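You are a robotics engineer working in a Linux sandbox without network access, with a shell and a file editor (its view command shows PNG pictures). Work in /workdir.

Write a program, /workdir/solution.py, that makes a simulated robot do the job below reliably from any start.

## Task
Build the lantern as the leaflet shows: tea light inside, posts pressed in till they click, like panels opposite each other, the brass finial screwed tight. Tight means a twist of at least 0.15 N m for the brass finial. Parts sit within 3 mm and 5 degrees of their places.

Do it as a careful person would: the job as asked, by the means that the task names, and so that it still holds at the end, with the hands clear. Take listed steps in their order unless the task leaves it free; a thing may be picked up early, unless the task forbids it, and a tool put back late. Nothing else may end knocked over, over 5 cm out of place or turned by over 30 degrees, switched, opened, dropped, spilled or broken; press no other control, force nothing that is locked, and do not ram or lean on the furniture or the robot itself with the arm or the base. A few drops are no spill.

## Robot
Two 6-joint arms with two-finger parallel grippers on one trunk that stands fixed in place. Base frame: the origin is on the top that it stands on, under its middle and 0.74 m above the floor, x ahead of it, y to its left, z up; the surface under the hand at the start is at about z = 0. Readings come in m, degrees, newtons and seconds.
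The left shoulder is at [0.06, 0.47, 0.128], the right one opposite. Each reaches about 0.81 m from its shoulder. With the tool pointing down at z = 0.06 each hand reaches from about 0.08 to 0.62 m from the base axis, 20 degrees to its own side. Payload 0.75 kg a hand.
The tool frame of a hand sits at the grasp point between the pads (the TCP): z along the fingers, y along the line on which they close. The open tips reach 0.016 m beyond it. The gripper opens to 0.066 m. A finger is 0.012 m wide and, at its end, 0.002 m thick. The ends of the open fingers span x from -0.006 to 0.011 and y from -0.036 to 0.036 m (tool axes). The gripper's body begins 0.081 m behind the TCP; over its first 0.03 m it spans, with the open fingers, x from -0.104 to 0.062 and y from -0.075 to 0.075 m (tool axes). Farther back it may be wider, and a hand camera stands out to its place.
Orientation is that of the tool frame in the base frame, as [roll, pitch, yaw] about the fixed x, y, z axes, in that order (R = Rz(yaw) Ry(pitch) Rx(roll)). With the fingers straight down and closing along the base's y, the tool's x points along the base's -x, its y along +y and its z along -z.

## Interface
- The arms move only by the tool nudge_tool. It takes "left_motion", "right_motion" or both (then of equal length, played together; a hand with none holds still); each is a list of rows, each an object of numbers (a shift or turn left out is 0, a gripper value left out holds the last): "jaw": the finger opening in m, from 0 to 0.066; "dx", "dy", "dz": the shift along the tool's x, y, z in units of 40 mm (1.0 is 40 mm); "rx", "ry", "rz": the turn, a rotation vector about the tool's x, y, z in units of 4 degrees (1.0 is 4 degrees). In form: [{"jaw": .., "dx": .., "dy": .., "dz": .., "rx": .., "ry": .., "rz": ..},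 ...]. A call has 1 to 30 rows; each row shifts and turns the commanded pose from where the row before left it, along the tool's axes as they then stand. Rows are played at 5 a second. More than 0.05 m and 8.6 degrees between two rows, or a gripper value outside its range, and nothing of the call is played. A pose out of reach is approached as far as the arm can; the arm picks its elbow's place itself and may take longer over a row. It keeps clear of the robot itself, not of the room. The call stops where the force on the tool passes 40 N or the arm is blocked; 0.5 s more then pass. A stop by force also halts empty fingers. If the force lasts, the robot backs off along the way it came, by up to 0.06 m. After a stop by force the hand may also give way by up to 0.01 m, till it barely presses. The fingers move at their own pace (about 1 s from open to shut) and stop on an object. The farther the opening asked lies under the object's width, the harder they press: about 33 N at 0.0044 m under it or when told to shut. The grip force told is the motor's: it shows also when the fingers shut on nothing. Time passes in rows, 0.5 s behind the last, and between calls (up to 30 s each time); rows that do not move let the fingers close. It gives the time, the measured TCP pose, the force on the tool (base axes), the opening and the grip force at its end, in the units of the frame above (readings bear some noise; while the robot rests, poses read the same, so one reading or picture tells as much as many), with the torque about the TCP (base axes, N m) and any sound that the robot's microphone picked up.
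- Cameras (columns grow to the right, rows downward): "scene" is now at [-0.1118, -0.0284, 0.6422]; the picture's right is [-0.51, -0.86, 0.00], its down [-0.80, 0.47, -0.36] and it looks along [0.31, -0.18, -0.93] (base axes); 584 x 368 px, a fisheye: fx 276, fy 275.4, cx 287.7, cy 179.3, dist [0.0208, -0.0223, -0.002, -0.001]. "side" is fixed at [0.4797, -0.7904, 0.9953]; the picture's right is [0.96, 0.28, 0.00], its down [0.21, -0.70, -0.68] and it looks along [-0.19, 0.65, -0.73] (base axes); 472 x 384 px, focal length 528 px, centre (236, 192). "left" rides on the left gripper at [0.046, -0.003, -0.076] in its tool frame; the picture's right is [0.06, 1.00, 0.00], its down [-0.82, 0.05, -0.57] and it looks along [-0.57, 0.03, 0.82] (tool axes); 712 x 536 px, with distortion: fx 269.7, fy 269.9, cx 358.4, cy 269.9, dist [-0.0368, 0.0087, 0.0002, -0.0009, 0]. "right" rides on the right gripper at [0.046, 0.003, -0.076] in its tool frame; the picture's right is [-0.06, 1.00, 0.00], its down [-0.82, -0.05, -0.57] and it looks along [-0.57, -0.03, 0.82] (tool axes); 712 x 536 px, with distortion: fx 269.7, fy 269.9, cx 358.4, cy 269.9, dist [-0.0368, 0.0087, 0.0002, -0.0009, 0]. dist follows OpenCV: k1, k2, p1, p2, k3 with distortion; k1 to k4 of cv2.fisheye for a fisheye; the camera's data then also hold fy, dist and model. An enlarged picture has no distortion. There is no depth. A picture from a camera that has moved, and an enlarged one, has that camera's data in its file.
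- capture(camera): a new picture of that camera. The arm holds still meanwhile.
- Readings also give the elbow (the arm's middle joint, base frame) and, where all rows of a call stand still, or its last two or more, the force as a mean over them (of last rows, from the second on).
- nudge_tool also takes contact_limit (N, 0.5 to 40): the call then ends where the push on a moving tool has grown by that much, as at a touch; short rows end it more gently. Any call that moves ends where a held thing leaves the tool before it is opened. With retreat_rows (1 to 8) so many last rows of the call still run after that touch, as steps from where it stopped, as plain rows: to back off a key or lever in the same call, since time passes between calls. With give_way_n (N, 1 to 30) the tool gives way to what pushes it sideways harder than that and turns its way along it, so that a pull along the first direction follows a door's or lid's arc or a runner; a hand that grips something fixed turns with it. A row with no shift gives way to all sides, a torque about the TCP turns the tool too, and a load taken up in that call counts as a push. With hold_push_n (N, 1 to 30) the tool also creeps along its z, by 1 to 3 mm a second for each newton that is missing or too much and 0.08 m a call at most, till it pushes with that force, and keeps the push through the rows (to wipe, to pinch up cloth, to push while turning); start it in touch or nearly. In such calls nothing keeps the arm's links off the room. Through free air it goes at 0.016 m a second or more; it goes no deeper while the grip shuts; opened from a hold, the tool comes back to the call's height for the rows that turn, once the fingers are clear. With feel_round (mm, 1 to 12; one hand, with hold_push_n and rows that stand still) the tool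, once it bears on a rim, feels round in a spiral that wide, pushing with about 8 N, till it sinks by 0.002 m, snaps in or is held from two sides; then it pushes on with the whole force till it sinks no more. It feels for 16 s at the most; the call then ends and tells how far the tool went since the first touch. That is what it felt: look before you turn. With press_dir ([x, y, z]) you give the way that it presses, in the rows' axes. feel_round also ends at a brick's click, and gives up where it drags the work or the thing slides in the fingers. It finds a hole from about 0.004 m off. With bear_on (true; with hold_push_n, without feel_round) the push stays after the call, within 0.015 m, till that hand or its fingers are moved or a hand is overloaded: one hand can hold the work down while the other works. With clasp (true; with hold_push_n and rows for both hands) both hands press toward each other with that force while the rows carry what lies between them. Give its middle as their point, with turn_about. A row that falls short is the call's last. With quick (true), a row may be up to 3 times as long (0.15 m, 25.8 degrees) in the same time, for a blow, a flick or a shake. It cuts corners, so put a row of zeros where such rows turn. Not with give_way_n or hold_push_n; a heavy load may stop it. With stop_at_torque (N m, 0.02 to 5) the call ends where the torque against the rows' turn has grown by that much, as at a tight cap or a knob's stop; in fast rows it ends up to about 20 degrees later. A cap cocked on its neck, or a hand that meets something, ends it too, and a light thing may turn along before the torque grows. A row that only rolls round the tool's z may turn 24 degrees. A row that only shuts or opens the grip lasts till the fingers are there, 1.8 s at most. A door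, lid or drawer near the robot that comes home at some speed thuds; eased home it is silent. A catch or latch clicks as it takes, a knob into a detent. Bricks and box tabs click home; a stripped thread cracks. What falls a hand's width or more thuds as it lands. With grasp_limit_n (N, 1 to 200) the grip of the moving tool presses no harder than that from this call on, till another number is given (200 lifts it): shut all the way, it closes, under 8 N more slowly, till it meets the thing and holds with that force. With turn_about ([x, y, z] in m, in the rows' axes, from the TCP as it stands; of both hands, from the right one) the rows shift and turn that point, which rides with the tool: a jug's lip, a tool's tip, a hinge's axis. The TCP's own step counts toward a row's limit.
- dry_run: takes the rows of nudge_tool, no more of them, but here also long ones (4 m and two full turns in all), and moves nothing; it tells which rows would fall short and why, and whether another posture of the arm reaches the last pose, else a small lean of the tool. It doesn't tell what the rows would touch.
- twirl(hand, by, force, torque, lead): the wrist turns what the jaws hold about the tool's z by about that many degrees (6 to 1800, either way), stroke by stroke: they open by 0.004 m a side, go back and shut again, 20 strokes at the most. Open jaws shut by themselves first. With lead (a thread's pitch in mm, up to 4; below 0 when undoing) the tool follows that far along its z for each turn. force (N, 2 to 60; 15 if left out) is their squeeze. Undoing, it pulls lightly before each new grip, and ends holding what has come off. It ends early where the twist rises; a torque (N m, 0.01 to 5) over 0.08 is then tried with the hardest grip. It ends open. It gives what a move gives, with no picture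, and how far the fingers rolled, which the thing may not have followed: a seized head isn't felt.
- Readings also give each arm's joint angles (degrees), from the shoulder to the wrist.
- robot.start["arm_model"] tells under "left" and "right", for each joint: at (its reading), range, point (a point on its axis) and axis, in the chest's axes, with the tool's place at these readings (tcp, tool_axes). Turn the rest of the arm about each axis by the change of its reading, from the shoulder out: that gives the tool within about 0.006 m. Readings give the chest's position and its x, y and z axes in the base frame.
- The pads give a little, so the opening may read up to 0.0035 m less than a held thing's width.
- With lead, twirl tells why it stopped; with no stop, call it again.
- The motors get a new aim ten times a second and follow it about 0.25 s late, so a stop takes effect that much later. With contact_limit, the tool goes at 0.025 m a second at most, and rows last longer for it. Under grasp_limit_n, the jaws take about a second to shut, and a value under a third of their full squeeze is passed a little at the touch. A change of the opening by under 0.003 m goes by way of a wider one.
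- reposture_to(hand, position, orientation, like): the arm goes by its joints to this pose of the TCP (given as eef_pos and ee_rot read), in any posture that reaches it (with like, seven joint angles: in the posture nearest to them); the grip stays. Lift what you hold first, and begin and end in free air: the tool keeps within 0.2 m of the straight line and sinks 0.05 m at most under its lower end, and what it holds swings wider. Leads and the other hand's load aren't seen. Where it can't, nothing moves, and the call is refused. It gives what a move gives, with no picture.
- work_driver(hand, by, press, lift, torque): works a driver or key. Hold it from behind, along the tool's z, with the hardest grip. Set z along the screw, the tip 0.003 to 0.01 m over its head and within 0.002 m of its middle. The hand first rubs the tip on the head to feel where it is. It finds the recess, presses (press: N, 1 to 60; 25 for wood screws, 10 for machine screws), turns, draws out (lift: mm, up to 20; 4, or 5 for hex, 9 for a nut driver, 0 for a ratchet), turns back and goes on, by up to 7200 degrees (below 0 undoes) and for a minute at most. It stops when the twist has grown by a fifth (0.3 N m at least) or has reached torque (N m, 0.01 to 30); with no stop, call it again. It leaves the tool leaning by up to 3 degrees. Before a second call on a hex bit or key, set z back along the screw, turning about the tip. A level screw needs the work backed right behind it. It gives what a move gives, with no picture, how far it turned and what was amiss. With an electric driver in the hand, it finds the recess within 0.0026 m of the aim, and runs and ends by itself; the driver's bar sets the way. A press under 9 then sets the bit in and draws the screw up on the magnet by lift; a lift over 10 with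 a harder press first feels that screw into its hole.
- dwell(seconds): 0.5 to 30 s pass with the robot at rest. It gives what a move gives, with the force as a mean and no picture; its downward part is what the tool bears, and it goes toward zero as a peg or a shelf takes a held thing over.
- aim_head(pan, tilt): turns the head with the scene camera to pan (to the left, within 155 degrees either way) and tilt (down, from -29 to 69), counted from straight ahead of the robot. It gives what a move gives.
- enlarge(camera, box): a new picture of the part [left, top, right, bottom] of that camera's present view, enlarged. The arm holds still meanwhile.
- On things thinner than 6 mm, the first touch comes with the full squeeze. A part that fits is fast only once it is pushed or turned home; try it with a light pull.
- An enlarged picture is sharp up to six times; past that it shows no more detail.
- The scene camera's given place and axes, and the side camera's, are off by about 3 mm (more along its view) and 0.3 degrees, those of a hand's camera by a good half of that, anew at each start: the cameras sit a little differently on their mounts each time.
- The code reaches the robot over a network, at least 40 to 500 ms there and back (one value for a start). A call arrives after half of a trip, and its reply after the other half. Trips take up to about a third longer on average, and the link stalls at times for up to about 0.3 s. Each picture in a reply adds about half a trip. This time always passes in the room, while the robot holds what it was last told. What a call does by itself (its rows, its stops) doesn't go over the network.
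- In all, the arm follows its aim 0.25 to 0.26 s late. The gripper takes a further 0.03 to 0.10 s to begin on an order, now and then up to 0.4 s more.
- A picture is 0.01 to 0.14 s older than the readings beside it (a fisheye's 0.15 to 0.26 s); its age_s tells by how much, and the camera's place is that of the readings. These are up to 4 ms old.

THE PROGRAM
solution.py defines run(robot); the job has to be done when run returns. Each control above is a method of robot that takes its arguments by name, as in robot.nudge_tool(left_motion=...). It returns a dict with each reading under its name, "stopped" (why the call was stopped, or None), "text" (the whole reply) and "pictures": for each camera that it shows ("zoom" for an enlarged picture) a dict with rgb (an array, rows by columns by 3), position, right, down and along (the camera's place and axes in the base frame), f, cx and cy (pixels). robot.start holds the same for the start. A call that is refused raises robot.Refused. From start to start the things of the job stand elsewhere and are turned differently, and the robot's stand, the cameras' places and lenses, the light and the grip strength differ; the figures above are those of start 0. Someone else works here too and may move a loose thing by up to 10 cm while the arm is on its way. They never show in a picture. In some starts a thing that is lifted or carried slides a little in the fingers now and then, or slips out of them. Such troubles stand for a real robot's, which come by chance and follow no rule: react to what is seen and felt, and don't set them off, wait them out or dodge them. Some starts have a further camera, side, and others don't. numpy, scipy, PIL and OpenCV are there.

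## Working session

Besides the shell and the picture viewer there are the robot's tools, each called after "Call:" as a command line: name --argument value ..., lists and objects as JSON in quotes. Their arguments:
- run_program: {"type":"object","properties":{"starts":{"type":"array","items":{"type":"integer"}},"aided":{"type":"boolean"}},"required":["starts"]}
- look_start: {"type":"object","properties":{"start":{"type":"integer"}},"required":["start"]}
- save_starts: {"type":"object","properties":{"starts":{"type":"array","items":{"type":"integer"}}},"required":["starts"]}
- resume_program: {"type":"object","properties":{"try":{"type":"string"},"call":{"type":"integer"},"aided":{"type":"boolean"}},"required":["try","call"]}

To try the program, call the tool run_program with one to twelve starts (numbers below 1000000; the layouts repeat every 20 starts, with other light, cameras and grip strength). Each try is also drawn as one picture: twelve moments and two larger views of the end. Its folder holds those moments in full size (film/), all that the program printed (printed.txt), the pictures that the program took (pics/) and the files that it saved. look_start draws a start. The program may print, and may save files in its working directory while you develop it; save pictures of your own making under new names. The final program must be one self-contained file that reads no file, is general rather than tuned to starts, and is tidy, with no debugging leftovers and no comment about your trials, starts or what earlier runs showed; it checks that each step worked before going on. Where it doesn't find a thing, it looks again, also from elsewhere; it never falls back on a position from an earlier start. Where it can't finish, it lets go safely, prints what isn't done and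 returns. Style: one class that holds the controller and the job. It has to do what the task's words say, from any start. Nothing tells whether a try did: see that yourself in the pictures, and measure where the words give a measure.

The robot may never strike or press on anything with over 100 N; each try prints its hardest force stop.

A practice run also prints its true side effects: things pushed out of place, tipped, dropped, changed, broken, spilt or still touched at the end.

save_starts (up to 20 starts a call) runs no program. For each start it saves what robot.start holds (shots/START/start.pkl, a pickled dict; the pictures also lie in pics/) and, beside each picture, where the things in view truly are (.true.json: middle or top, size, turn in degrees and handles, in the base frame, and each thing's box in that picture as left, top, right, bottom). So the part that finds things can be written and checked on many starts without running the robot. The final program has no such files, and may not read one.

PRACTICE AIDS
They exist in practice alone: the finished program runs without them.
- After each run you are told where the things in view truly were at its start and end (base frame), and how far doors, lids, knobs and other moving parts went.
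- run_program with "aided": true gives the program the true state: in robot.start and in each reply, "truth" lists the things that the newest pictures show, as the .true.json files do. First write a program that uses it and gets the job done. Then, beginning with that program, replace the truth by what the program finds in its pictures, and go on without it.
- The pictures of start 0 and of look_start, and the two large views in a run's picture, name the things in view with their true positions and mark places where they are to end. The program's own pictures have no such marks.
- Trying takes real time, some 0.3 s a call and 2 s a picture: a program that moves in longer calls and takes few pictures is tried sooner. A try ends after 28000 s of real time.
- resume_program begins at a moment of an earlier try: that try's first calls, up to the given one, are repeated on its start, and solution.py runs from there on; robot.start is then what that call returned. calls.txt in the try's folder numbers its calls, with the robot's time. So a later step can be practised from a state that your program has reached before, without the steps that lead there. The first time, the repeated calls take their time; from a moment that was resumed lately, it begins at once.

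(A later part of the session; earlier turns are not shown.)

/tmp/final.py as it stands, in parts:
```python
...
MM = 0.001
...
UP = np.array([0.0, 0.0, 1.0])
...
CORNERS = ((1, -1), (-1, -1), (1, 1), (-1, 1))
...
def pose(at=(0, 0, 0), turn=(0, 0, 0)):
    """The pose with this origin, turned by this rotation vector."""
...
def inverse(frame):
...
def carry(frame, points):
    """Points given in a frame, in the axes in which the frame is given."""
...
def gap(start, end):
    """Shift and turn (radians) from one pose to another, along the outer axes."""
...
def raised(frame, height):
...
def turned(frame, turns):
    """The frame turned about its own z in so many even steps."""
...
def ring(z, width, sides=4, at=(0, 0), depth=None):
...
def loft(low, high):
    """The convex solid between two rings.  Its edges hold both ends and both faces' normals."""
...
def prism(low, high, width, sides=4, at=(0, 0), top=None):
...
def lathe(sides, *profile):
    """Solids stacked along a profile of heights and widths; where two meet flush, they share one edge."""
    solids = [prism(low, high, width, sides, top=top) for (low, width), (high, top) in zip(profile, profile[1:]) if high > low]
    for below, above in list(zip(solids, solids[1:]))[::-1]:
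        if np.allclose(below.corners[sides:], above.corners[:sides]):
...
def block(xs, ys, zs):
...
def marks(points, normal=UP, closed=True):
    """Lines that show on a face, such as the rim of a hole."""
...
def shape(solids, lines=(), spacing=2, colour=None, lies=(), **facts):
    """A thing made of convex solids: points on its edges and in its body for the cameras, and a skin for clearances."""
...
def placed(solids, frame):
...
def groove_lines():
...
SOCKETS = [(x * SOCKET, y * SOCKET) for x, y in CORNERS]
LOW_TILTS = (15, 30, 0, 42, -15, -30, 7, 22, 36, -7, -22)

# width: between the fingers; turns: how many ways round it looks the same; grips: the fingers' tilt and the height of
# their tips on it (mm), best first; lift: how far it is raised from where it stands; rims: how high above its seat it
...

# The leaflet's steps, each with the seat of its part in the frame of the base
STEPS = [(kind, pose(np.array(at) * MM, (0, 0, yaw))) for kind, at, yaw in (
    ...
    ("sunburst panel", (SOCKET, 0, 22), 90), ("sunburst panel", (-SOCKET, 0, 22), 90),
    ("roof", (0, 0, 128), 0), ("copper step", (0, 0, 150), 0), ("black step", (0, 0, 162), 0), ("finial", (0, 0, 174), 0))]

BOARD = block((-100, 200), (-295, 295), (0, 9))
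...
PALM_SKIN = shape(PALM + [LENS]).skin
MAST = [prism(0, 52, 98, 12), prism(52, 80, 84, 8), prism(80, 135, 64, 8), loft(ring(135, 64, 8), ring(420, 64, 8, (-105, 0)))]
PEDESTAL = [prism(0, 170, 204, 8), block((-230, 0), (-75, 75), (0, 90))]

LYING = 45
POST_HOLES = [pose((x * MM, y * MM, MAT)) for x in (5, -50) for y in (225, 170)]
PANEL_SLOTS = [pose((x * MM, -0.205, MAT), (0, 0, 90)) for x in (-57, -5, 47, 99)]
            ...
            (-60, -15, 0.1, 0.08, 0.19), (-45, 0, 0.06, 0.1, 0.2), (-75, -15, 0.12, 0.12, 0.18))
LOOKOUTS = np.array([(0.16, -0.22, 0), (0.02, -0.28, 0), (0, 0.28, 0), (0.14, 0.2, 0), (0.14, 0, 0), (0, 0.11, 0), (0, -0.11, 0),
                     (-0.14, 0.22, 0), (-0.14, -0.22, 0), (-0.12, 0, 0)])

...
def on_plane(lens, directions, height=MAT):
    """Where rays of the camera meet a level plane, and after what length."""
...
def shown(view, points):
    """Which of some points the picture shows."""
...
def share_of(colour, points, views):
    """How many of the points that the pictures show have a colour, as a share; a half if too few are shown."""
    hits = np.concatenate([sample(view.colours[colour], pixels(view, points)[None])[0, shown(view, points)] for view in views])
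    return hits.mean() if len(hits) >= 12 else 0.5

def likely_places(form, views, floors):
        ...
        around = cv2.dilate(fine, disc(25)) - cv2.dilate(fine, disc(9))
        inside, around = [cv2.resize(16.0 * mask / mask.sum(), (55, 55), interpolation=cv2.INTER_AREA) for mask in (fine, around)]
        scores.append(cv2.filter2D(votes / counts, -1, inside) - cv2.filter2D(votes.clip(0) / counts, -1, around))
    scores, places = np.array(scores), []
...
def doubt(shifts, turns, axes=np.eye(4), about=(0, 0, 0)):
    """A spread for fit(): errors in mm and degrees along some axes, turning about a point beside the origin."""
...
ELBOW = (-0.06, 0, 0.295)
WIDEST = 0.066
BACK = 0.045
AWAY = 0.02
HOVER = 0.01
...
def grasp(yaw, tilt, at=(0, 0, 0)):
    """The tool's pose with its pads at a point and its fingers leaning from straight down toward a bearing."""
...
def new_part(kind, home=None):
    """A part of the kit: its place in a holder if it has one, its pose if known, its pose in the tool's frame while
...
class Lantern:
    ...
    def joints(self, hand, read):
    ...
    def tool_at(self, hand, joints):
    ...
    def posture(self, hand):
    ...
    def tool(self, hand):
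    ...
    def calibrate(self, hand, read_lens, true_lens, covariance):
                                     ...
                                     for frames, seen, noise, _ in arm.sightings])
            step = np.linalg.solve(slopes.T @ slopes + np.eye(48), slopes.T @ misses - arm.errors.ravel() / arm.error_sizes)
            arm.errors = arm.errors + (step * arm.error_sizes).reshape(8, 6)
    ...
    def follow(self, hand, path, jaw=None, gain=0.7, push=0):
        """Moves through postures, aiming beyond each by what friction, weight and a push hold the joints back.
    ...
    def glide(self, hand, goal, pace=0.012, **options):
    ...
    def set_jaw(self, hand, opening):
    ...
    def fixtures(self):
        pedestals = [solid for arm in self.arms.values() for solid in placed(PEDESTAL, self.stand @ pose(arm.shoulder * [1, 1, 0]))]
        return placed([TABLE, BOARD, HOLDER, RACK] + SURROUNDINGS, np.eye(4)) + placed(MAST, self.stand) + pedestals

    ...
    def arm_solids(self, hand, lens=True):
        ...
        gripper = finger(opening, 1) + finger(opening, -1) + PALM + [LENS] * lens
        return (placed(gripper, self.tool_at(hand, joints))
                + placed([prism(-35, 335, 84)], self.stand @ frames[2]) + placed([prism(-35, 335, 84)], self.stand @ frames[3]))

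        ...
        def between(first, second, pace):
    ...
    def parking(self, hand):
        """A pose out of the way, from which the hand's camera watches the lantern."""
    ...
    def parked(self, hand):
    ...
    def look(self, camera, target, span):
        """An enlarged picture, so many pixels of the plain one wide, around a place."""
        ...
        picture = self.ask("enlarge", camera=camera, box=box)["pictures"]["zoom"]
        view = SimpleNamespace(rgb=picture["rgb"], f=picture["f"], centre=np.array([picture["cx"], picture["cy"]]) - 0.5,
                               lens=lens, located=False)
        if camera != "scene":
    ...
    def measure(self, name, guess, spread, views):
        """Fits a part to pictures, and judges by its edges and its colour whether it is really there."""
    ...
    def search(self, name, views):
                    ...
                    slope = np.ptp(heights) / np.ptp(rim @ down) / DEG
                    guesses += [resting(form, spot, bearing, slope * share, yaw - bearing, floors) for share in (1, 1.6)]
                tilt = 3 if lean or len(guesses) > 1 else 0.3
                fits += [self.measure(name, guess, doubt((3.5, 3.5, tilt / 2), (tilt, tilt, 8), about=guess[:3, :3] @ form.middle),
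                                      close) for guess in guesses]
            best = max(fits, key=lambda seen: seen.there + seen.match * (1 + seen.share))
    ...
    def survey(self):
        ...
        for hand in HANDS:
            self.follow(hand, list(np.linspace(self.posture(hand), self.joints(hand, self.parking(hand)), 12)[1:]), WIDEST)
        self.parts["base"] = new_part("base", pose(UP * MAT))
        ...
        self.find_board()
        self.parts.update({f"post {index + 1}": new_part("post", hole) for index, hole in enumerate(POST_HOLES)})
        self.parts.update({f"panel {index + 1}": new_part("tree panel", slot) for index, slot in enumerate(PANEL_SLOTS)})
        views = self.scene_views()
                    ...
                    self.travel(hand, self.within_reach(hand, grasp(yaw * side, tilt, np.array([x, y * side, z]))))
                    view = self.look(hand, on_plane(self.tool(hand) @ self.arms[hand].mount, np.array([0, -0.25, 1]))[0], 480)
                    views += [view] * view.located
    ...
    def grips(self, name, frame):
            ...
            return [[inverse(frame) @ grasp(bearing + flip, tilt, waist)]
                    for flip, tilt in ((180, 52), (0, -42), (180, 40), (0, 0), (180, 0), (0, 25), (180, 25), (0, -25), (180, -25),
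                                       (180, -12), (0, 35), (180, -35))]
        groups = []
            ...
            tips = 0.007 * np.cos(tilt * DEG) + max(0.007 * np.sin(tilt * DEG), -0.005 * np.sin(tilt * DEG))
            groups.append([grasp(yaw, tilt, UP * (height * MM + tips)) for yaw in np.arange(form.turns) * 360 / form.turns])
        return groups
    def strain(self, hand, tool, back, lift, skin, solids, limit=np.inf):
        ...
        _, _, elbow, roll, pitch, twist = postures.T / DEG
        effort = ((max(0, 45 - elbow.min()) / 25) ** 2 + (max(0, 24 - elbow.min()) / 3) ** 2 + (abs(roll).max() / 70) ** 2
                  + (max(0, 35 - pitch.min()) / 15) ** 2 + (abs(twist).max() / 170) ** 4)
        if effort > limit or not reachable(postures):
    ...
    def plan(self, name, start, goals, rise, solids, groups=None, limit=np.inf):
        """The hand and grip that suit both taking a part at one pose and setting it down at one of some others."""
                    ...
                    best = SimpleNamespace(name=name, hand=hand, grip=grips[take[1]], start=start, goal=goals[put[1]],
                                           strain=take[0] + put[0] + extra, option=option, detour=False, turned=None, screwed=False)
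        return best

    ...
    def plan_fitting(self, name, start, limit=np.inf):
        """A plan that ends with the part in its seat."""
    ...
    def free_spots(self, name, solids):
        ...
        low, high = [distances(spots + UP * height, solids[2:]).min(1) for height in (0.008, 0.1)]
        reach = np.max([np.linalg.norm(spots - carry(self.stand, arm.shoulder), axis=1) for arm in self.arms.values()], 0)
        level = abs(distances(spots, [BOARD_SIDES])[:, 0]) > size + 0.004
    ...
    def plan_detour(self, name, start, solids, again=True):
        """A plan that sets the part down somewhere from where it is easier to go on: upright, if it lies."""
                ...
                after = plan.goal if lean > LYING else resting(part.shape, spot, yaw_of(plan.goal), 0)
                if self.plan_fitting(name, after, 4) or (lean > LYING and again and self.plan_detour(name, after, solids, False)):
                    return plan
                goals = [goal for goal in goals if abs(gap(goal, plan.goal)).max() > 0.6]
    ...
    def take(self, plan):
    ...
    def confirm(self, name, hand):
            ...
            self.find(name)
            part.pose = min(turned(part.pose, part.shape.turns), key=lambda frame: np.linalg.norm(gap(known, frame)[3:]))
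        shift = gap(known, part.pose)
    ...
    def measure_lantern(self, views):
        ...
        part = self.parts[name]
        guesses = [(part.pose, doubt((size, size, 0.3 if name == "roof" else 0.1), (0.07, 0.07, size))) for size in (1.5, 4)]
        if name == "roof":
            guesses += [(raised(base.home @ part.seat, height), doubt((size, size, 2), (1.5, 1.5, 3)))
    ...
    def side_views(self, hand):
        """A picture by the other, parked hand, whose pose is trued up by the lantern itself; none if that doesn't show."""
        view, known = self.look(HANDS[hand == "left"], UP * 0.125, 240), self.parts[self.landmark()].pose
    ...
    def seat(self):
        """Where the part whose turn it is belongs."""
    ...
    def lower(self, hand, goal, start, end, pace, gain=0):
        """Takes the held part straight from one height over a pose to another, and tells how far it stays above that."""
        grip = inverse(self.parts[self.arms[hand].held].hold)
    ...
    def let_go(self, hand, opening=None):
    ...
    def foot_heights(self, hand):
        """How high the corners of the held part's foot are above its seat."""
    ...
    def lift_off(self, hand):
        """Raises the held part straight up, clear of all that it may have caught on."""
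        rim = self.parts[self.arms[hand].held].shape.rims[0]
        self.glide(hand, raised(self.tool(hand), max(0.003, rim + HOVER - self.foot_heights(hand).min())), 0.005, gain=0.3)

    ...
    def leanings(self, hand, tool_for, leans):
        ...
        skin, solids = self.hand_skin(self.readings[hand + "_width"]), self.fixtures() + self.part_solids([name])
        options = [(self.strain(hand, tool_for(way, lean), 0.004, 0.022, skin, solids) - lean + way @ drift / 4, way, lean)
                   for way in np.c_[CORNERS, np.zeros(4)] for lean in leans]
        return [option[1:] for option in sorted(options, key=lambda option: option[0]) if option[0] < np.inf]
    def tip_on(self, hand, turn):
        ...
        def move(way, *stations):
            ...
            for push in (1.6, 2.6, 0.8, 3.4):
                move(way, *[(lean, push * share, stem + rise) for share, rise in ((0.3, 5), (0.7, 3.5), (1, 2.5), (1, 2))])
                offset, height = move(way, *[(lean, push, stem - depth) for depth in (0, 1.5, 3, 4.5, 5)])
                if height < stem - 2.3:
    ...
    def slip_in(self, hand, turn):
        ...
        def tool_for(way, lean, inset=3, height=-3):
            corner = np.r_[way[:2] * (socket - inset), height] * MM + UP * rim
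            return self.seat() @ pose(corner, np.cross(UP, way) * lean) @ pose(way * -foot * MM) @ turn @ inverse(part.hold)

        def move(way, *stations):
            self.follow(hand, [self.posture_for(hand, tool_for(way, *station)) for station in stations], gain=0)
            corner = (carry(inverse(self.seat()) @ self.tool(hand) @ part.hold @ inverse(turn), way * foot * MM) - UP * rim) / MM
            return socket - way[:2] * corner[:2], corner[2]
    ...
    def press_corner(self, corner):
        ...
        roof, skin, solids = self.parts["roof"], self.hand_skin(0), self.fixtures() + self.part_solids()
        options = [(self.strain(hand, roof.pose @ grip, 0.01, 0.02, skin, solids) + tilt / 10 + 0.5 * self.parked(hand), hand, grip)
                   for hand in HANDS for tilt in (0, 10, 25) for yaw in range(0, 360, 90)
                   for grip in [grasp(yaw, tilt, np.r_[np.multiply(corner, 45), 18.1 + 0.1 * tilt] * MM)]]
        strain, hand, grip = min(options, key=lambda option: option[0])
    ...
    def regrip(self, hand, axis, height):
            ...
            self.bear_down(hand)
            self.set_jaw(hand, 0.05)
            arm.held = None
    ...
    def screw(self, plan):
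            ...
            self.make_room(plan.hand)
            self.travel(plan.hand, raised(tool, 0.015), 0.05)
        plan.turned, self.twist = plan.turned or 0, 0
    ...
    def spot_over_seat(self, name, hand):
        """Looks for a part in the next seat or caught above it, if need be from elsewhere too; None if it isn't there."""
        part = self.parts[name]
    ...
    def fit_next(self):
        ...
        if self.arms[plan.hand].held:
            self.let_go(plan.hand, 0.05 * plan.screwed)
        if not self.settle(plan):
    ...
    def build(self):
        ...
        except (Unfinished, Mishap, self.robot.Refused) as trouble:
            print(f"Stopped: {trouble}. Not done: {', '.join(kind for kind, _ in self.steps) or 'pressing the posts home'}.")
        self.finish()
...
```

```bash
cd /workdir; cp -r src dev/src_bak_1240; python3 - <<'E'
exec(open('/workdir/dev/ed.py').read())
sub(A,'''    solids = [prism(low, high, width, sides, top=top) for (low, width), (high, top) in zip(profile, profile[1:]) if high > low]''',
'''    solids = [prism(low, high, width, sides, top=top)
              for (low, width), (high, top) in zip(profile, profile[1:]) if high > low]''')
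between(A,'# width: between the fingers;','# The leaflet\'s steps','''# What is known of each kind of part:
#   width   between the fingers
#   turns   how many ways round it looks the same
#   lies    its leans when it has fallen over
#   grips   the fingers' tilt and the height of their tips on it (mm), the best first
#   lift    how far it is raised from where it stands
#   rims    how high above its seat it may catch on something on the way down
#   probes  how far it is taken past each rim to feel whether it is caught
#   stray   by how much the search for its way in widens along each axis (mm)
#   foot    how far a corner of its foot and one of its socket lie from the middle along each axis, and how far from
#           that corner the leaning foot rests on the rim (mm)
#   leans   to be tried, about each axis
PANEL = shape([block((-43.5, 43.5), (-1.5, 1.5), (0, 104))], spacing=3, width=0.003, turns=2,
              grips=[(10, 58), (20, 70), (0, 48), (30, 78), (-10, 58),
                     (40, 84), (-20, 70), (50, 86), (-30, 78), (-42, 84)],
              lift=0.032, rims=[0.114, 0.106], probes=[0.004, 0.009], stray=(0.7, 0.25))
SHAPES = {
    "base": shape([prism(0, 11.7, 135.6), prism(11.7, 22.2, 124)],
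                  [marks(ring(22.2, 40.2, 24))] + [marks(ring(22.2, 16.8, 4, at)) for at in SOCKETS], 3, "black",
                  turns=4),
    "tea light": shape([prism(0, 23.8, 37.7, 24), prism(23.8, 40, 9, 8, top=3)],
                       [marks(ring(23.8, 30, 24))], 2, "white",
                       width=0.038, turns=24, lies=(90, 140), grips=[(tilt, 15) for tilt in LOW_TILTS],
                       lift=0.02, rims=[0.010], foot=(13.3, 14.2, 36), leans=(5, 3.5)),
    "post": shape([prism(0, 116, 16), prism(116, 121, 6.2, 12), prism(121, 124, 6.2, 12, top=2.5)],
                  groove_lines(), 3, "black", width=0.016, turns=4, lies=(90,),
                  grips=[(tilt, height) for height in (48, 66) for tilt in (30, 20, 40, 8, -15, -30)],
                  lift=0.032, rims=[0.010], foot=(8, 8.4, 13.8), leans=(8, 5.5, 3)),
    "tree panel": PANEL,
    "sunburst panel": PANEL,
    "roof": shape([prism(0, 8.1, 124), prism(8.1, 22, 55.6), prism(22, 45, 7.7), prism(45, 57, 5.8, 12)],
                  [marks(ring(8.1, 7.5, 12, at)) for at in SOCKETS], 3, "black",
                  width=0.056, turns=4, grips=[(tilt, 11) for tilt in LOW_TILTS], lift=0.02, rims=[0.008],
                  probes=[0.007], stray=(0.4, 0.4)),
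    "copper step": shape([prism(0, 12, 41.7)], [marks(ring(12, 9))], 2, "copper", width=0.042, turns=4,
                         grips=[(tilt, 3) for tilt in LOW_TILTS], lift=0.02, rims=[0.035, 0.023]),
    "black step": shape([prism(0, 12, 27.8)], [marks(ring(12, 9))], 1.5, "black", width=0.028, turns=4,
                        grips=[(tilt, 3) for tilt in LOW_TILTS], lift=0.02, rims=[0.023, 0.011]),
    "finial": shape(lathe(12, (0, 23), (14, 23), (16, 14.8), (20.5, 14.8), (22, 8.5), (27, 8.5), (36, 1.2)),
                    (), 1.5, "brass", width=0.023, turns=24, lies=(116, 90),
                    grips=[(tilt, 3) for tilt in sorted(LOW_TILTS, key=abs)], lift=0.02, rims=[0.011],
                    probes=[0.004], stray=(0.25, 0.25)),
}

''')
sub(A,'''    ("roof", (0, 0, 128), 0), ("copper step", (0, 0, 150), 0), ("black step", (0, 0, 162), 0), ("finial", (0, 0, 174), 0))]''',
'''    ("roof", (0, 0, 128), 0), ("copper step", (0, 0, 150), 0), ("black step", (0, 0, 162), 0),
    ("finial", (0, 0, 174), 0))]''')
sub(A,'''MAST = [prism(0, 52, 98, 12), prism(52, 80, 84, 8), prism(80, 135, 64, 8), loft(''','''MAST = [prism(0, 52, 98, 12), prism(52, 80, 84, 8), prism(80, 135, 64, 8),
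        loft(''')
sub(A,'''(0.14, 0, 0), (0, 0.11, 0), (0, -0.11, 0),
                     (-0.14''','''(0.14, 0, 0),
                     (0, 0.11, 0), (0, -0.11, 0), (-0.14''')
sub(B,'''[0, shown(view, points)] for view in views])''','''[0, shown(view, points)]
                           for view in views])''')
sub(B,'''interpolation=cv2.INTER_AREA) for mask in (fine, around)]''','''interpolation=cv2.INTER_AREA)
                          for mask in (fine, around)]''')
sub(C,'''            step = np.linalg.solve(slopes.T @ slopes + np.eye(48), slopes.T @ misses - arm.errors.ravel() / arm.error_sizes)''',
'''            pull = slopes.T @ misses - arm.errors.ravel() / arm.error_sizes
            step = np.linalg.solve(slopes.T @ slopes + np.eye(48), pull)''')
sub(C,'''for arm in self.arms.values() for solid in placed(PEDESTAL''','''for arm in self.arms.values()
                     for solid in placed(PEDESTAL''')
sub(C,'''        return (placed(gripper, self.tool_at(hand, joints))
                + placed([prism(-35, 335, 84)], self.stand @ frames[2]) + placed([prism(-35, 335, 84)], self.stand @ frames[3]))''',
'''        return (placed(gripper, self.tool_at(hand, joints))
                + placed(LIMB, self.stand @ frames[2]) + placed(LIMB, self.stand @ frames[3]))''')
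sub(A,'''PEDESTAL = [''','''LIMB = [prism(-35, 335, 84)]
PEDESTAL = [''')
sub(D,'''        view = SimpleNamespace(rgb=picture["rgb"], f=picture["f"], centre=np.array([picture["cx"], picture["cy"]]) - 0.5,
                               lens=lens, located=False)''','''        view = SimpleNamespace(rgb=picture["rgb"], f=picture["f"], lens=lens, located=False,
                               centre=np.array([picture["cx"], picture["cy"]]) - 0.5)''')
sub(D,'''yaw - bearing, floors) for share in (1, 1.6)]''','''yaw - bearing, floors)
                                for share in (1, 1.6)]''')
sub(D,'''                fits += [self.measure(name, guess, doubt((3.5, 3.5, tilt / 2), (tilt, tilt, 8), about=guess[:3, :3] @ form.middle),
                                      close) for guess in guesses]''','''                for guess in guesses:
                    spread = doubt((3.5, 3.5, tilt / 2), (tilt, tilt, 8), about=guess[:3, :3] @ form.middle)
                    fits.append(self.measure(name, guess, spread, close))''')
sub(D,'''            self.follow(hand, list(np.linspace(self.posture(hand), self.joints(hand, self.parking(hand)), 12)[1:]), WIDEST)''',
'''            path = np.linspace(self.posture(hand), self.joints(hand, self.parking(hand)), 12)
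            self.follow(hand, list(path[1:]), WIDEST)''')
sub(D,'''        self.parts.update({f"post {index + 1}": new_part("post", hole) for index, hole in enumerate(POST_HOLES)})
        self.parts.update({f"panel {index + 1}": new_part("tree panel", slot) for index, slot in enumerate(PANEL_SLOTS)})''',
'''        for name, kind, homes in (("post", "post", POST_HOLES), ("panel", "tree panel", PANEL_SLOTS)):
            self.parts.update({f"{name} {number}": new_part(kind, home) for number, home in enumerate(homes, 1)})''')
sub(D,'''                    view = self.look(hand, on_plane(self.tool(hand) @ self.arms[hand].mount, np.array([0, -0.25, 1]))[0], 480)''',
'''                    lens = self.tool(hand) @ self.arms[hand].mount
                    view = self.look(hand, on_plane(lens, np.array([0, -0.25, 1]))[0], 480)''')
sub(E,'''                    for flip, tilt in ((180, 52), (0, -42), (180, 40), (0, 0), (180, 0), (0, 25), (180, 25), (0, -25), (180, -25),
                                       (180, -12), (0, 35), (180, -35))]''','''                    for flip, tilt in ((180, 52), (0, -42), (180, 40), (0, 0), (180, 0), (0, 25), (180, 25),
                                       (0, -25), (180, -25), (180, -12), (0, 35), (180, -35))]''')
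sub(E,'''            groups.append([grasp(yaw, tilt, UP * (height * MM + tips)) for yaw in np.arange(form.turns) * 360 / form.turns])''',
'''            groups.append([grasp(yaw, tilt, UP * (height * MM + tips)) for yaw in np.arange(0, 360, 360 / form.turns)])''')
sub(E,'''        effort = ((max(0, 45 - elbow.min()) / 25) ** 2 + (max(0, 24 - elbow.min()) / 3) ** 2 + (abs(roll).max() / 70) ** 2
                  + (max(0, 35 - pitch.min()) / 15) ** 2 + (abs(twist).max() / 170) ** 4)''','''        loads = (45 - elbow.min()) / 25, (24 - elbow.min()) / 3, abs(roll).max() / 70, (35 - pitch.min()) / 15
        effort = (np.maximum(loads, 0) ** 2).sum() + (abs(twist).max() / 170) ** 4''')
sub(E,'''strain=take[0] + put[0] + extra, option=option, detour=False, turned=None, screwed=False)''','''strain=take[0] + put[0] + extra, option=option,
                                           detour=False, turned=None, screwed=False)''')
sub(E,'''        reach = np.max([np.linalg.norm(spots - carry(self.stand, arm.shoulder), axis=1) for arm in self.arms.values()], 0)''',
'''        shoulders = carry(self.stand, [arm.shoulder for arm in self.arms.values()])
        reach = np.linalg.norm(spots - shoulders[:, None], axis=2).max(0)''')
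sub(E,'''                if self.plan_fitting(name, after, 4) or (lean > LYING and again and self.plan_detour(name, after, solids, False)):
                    return plan''','''                if self.plan_fitting(name, after, 4):
                    return plan
                if lean > LYING and again and self.plan_detour(name, after, solids, False):
                    return plan''')
sub(F,'''            part.pose = min(turned(part.pose, part.shape.turns), key=lambda frame: np.linalg.norm(gap(known, frame)[3:]))''',
'''            part.pose = min(turned(part.pose, part.shape.turns), key=lambda each: np.linalg.norm(gap(known, each)[3:]))''')
sub(F,'''        guesses = [(part.pose, doubt((size, size, 0.3 if name == "roof" else 0.1), (0.07, 0.07, size))) for size in (1.5, 4)]''',
'''        guesses = [(part.pose, doubt((size, size, 0.3 if name == "roof" else 0.1), (0.07, 0.07, size)))
                   for size in (1.5, 4)]''')
sub(F,'''"""A picture by the other, parked hand, whose pose is trued up by the lantern itself; none if that doesn't show."""''','''"""A picture by the other, parked hand, with its pose trued up by the lantern; none if that doesn't show."""''')
sub(F,'''"""Takes the held part straight from one height over a pose to another, and tells how far it stays above that."""''','''"""Takes the held part straight from one height over a pose to another, and tells how far it falls short."""''')
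sub(F,'''        rim = self.parts[self.arms[hand].held].shape.rims[0]
        self.glide(hand, raised(self.tool(hand), max(0.003, rim + HOVER - self.foot_heights(hand).min())), 0.005, gain=0.3)''',
'''        rise = self.parts[self.arms[hand].held].shape.rims[0] + HOVER - self.foot_heights(hand).min()
        self.glide(hand, raised(self.tool(hand), max(0.003, rise)), 0.005, gain=0.3)''')
sub(F,'''        options = [(self.strain(hand, tool_for(way, lean), 0.004, 0.022, skin, solids) - lean + way @ drift / 4, way, lean)
                   for way in np.c_[CORNERS, np.zeros(4)] for lean in leans]''','''        options = [(strain - lean + way @ drift / 4, way, lean) for way in np.c_[CORNERS, np.zeros(4)] for lean in leans
                   for strain in [self.strain(hand, tool_for(way, lean), 0.004, 0.022, skin, solids)]]''')
sub(F,'''                move(way, *[(lean, push * share, stem + rise) for share, rise in ((0.3, 5), (0.7, 3.5), (1, 2.5), (1, 2))])''',
'''                move(way, *[(lean, push * share, stem + rise)
                            for share, rise in ((0.3, 5), (0.7, 3.5), (1, 2.5), (1, 2))])''')
sub(F,'''            return self.seat() @ pose(corner, np.cross(UP, way) * lean) @ pose(way * -foot * MM) @ turn @ inverse(part.hold)''',
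'''            leaning = pose(corner, np.cross(UP, way) * lean) @ pose(way * -foot * MM)
            return self.seat() @ leaning @ turn @ inverse(part.hold)''')
sub(F,'''            corner = (carry(inverse(self.seat()) @ self.tool(hand) @ part.hold @ inverse(turn), way * foot * MM) - UP * rim) / MM''',
'''            leaning = inverse(self.seat()) @ self.tool(hand) @ part.hold @ inverse(turn)
            corner = (carry(leaning, way * foot * MM) - UP * rim) / MM''')
sub(F,'''        options = [(self.strain(hand, roof.pose @ grip, 0.01, 0.02, skin, solids) + tilt / 10 + 0.5 * self.parked(hand), hand, grip)
                   for hand in HANDS for tilt in (0, 10, 25) for yaw in range(0, 360, 90)
                   for grip in [grasp(yaw, tilt, np.r_[np.multiply(corner, 45), 18.1 + 0.1 * tilt] * MM)]]''',
'''        options = [(strain + tilt / 10 + 0.5 * self.parked(hand), hand, grip)
                   for hand in HANDS for tilt in (0, 10, 25) for yaw in range(0, 360, 90)
                   for grip in [grasp(yaw, tilt, np.r_[np.multiply(corner, 45), 18.1 + 0.1 * tilt] * MM)]
                   for strain in [self.strain(hand, roof.pose @ grip, 0.01, 0.02, skin, solids)]]''')
sub(F,'''"""Looks for a part in the next seat or caught above it, if need be from elsewhere too; None if it isn't there."""''','''"""The pose of a part in the next seat or caught above it; None if it isn't seen there from elsewhere either."""''')
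sub(F,'''            print(f"Stopped: {trouble}. Not done: {', '.join(kind for kind, _ in self.steps) or 'pressing the posts home'}.")''',
'''            left = ", ".join(kind for kind, _ in self.steps) or "pressing the posts home"
            print(f"Stopped: {trouble}. Not done: {left}.")''')
sub(C,'WIDEST = 0.066\n','WIDEST = 0.066\nFINIAL_GAP = 0.05\n')
sub(F,'self.set_jaw(hand, 0.05)','self.set_jaw(hand, FINIAL_GAP)')
sub(F,'raised(tool, 0.015), 0.05)','raised(tool, 0.015), FINIAL_GAP)')
sub(F,'self.let_go(plan.hand, 0.05 * plan.screwed)','self.let_go(plan.hand, FINIAL_GAP if plan.screwed else None)')
E
grep -nE '^.{121,}$' src/*.py | grep -v "self.note("; python3 dev/final.py /tmp/final.py; sh dev/build.sh dev/main.py; export OMP_NUM_THREADS=1; (timeout 500 python3 dev/mock.py 3 2>&1 | tail -3) & (cd /workdir; sleep 1; true); wait
```

```text
1960 lines; longest 120
3 calls 373 left 0 real 8 {'slips': np.int64(0)}
```

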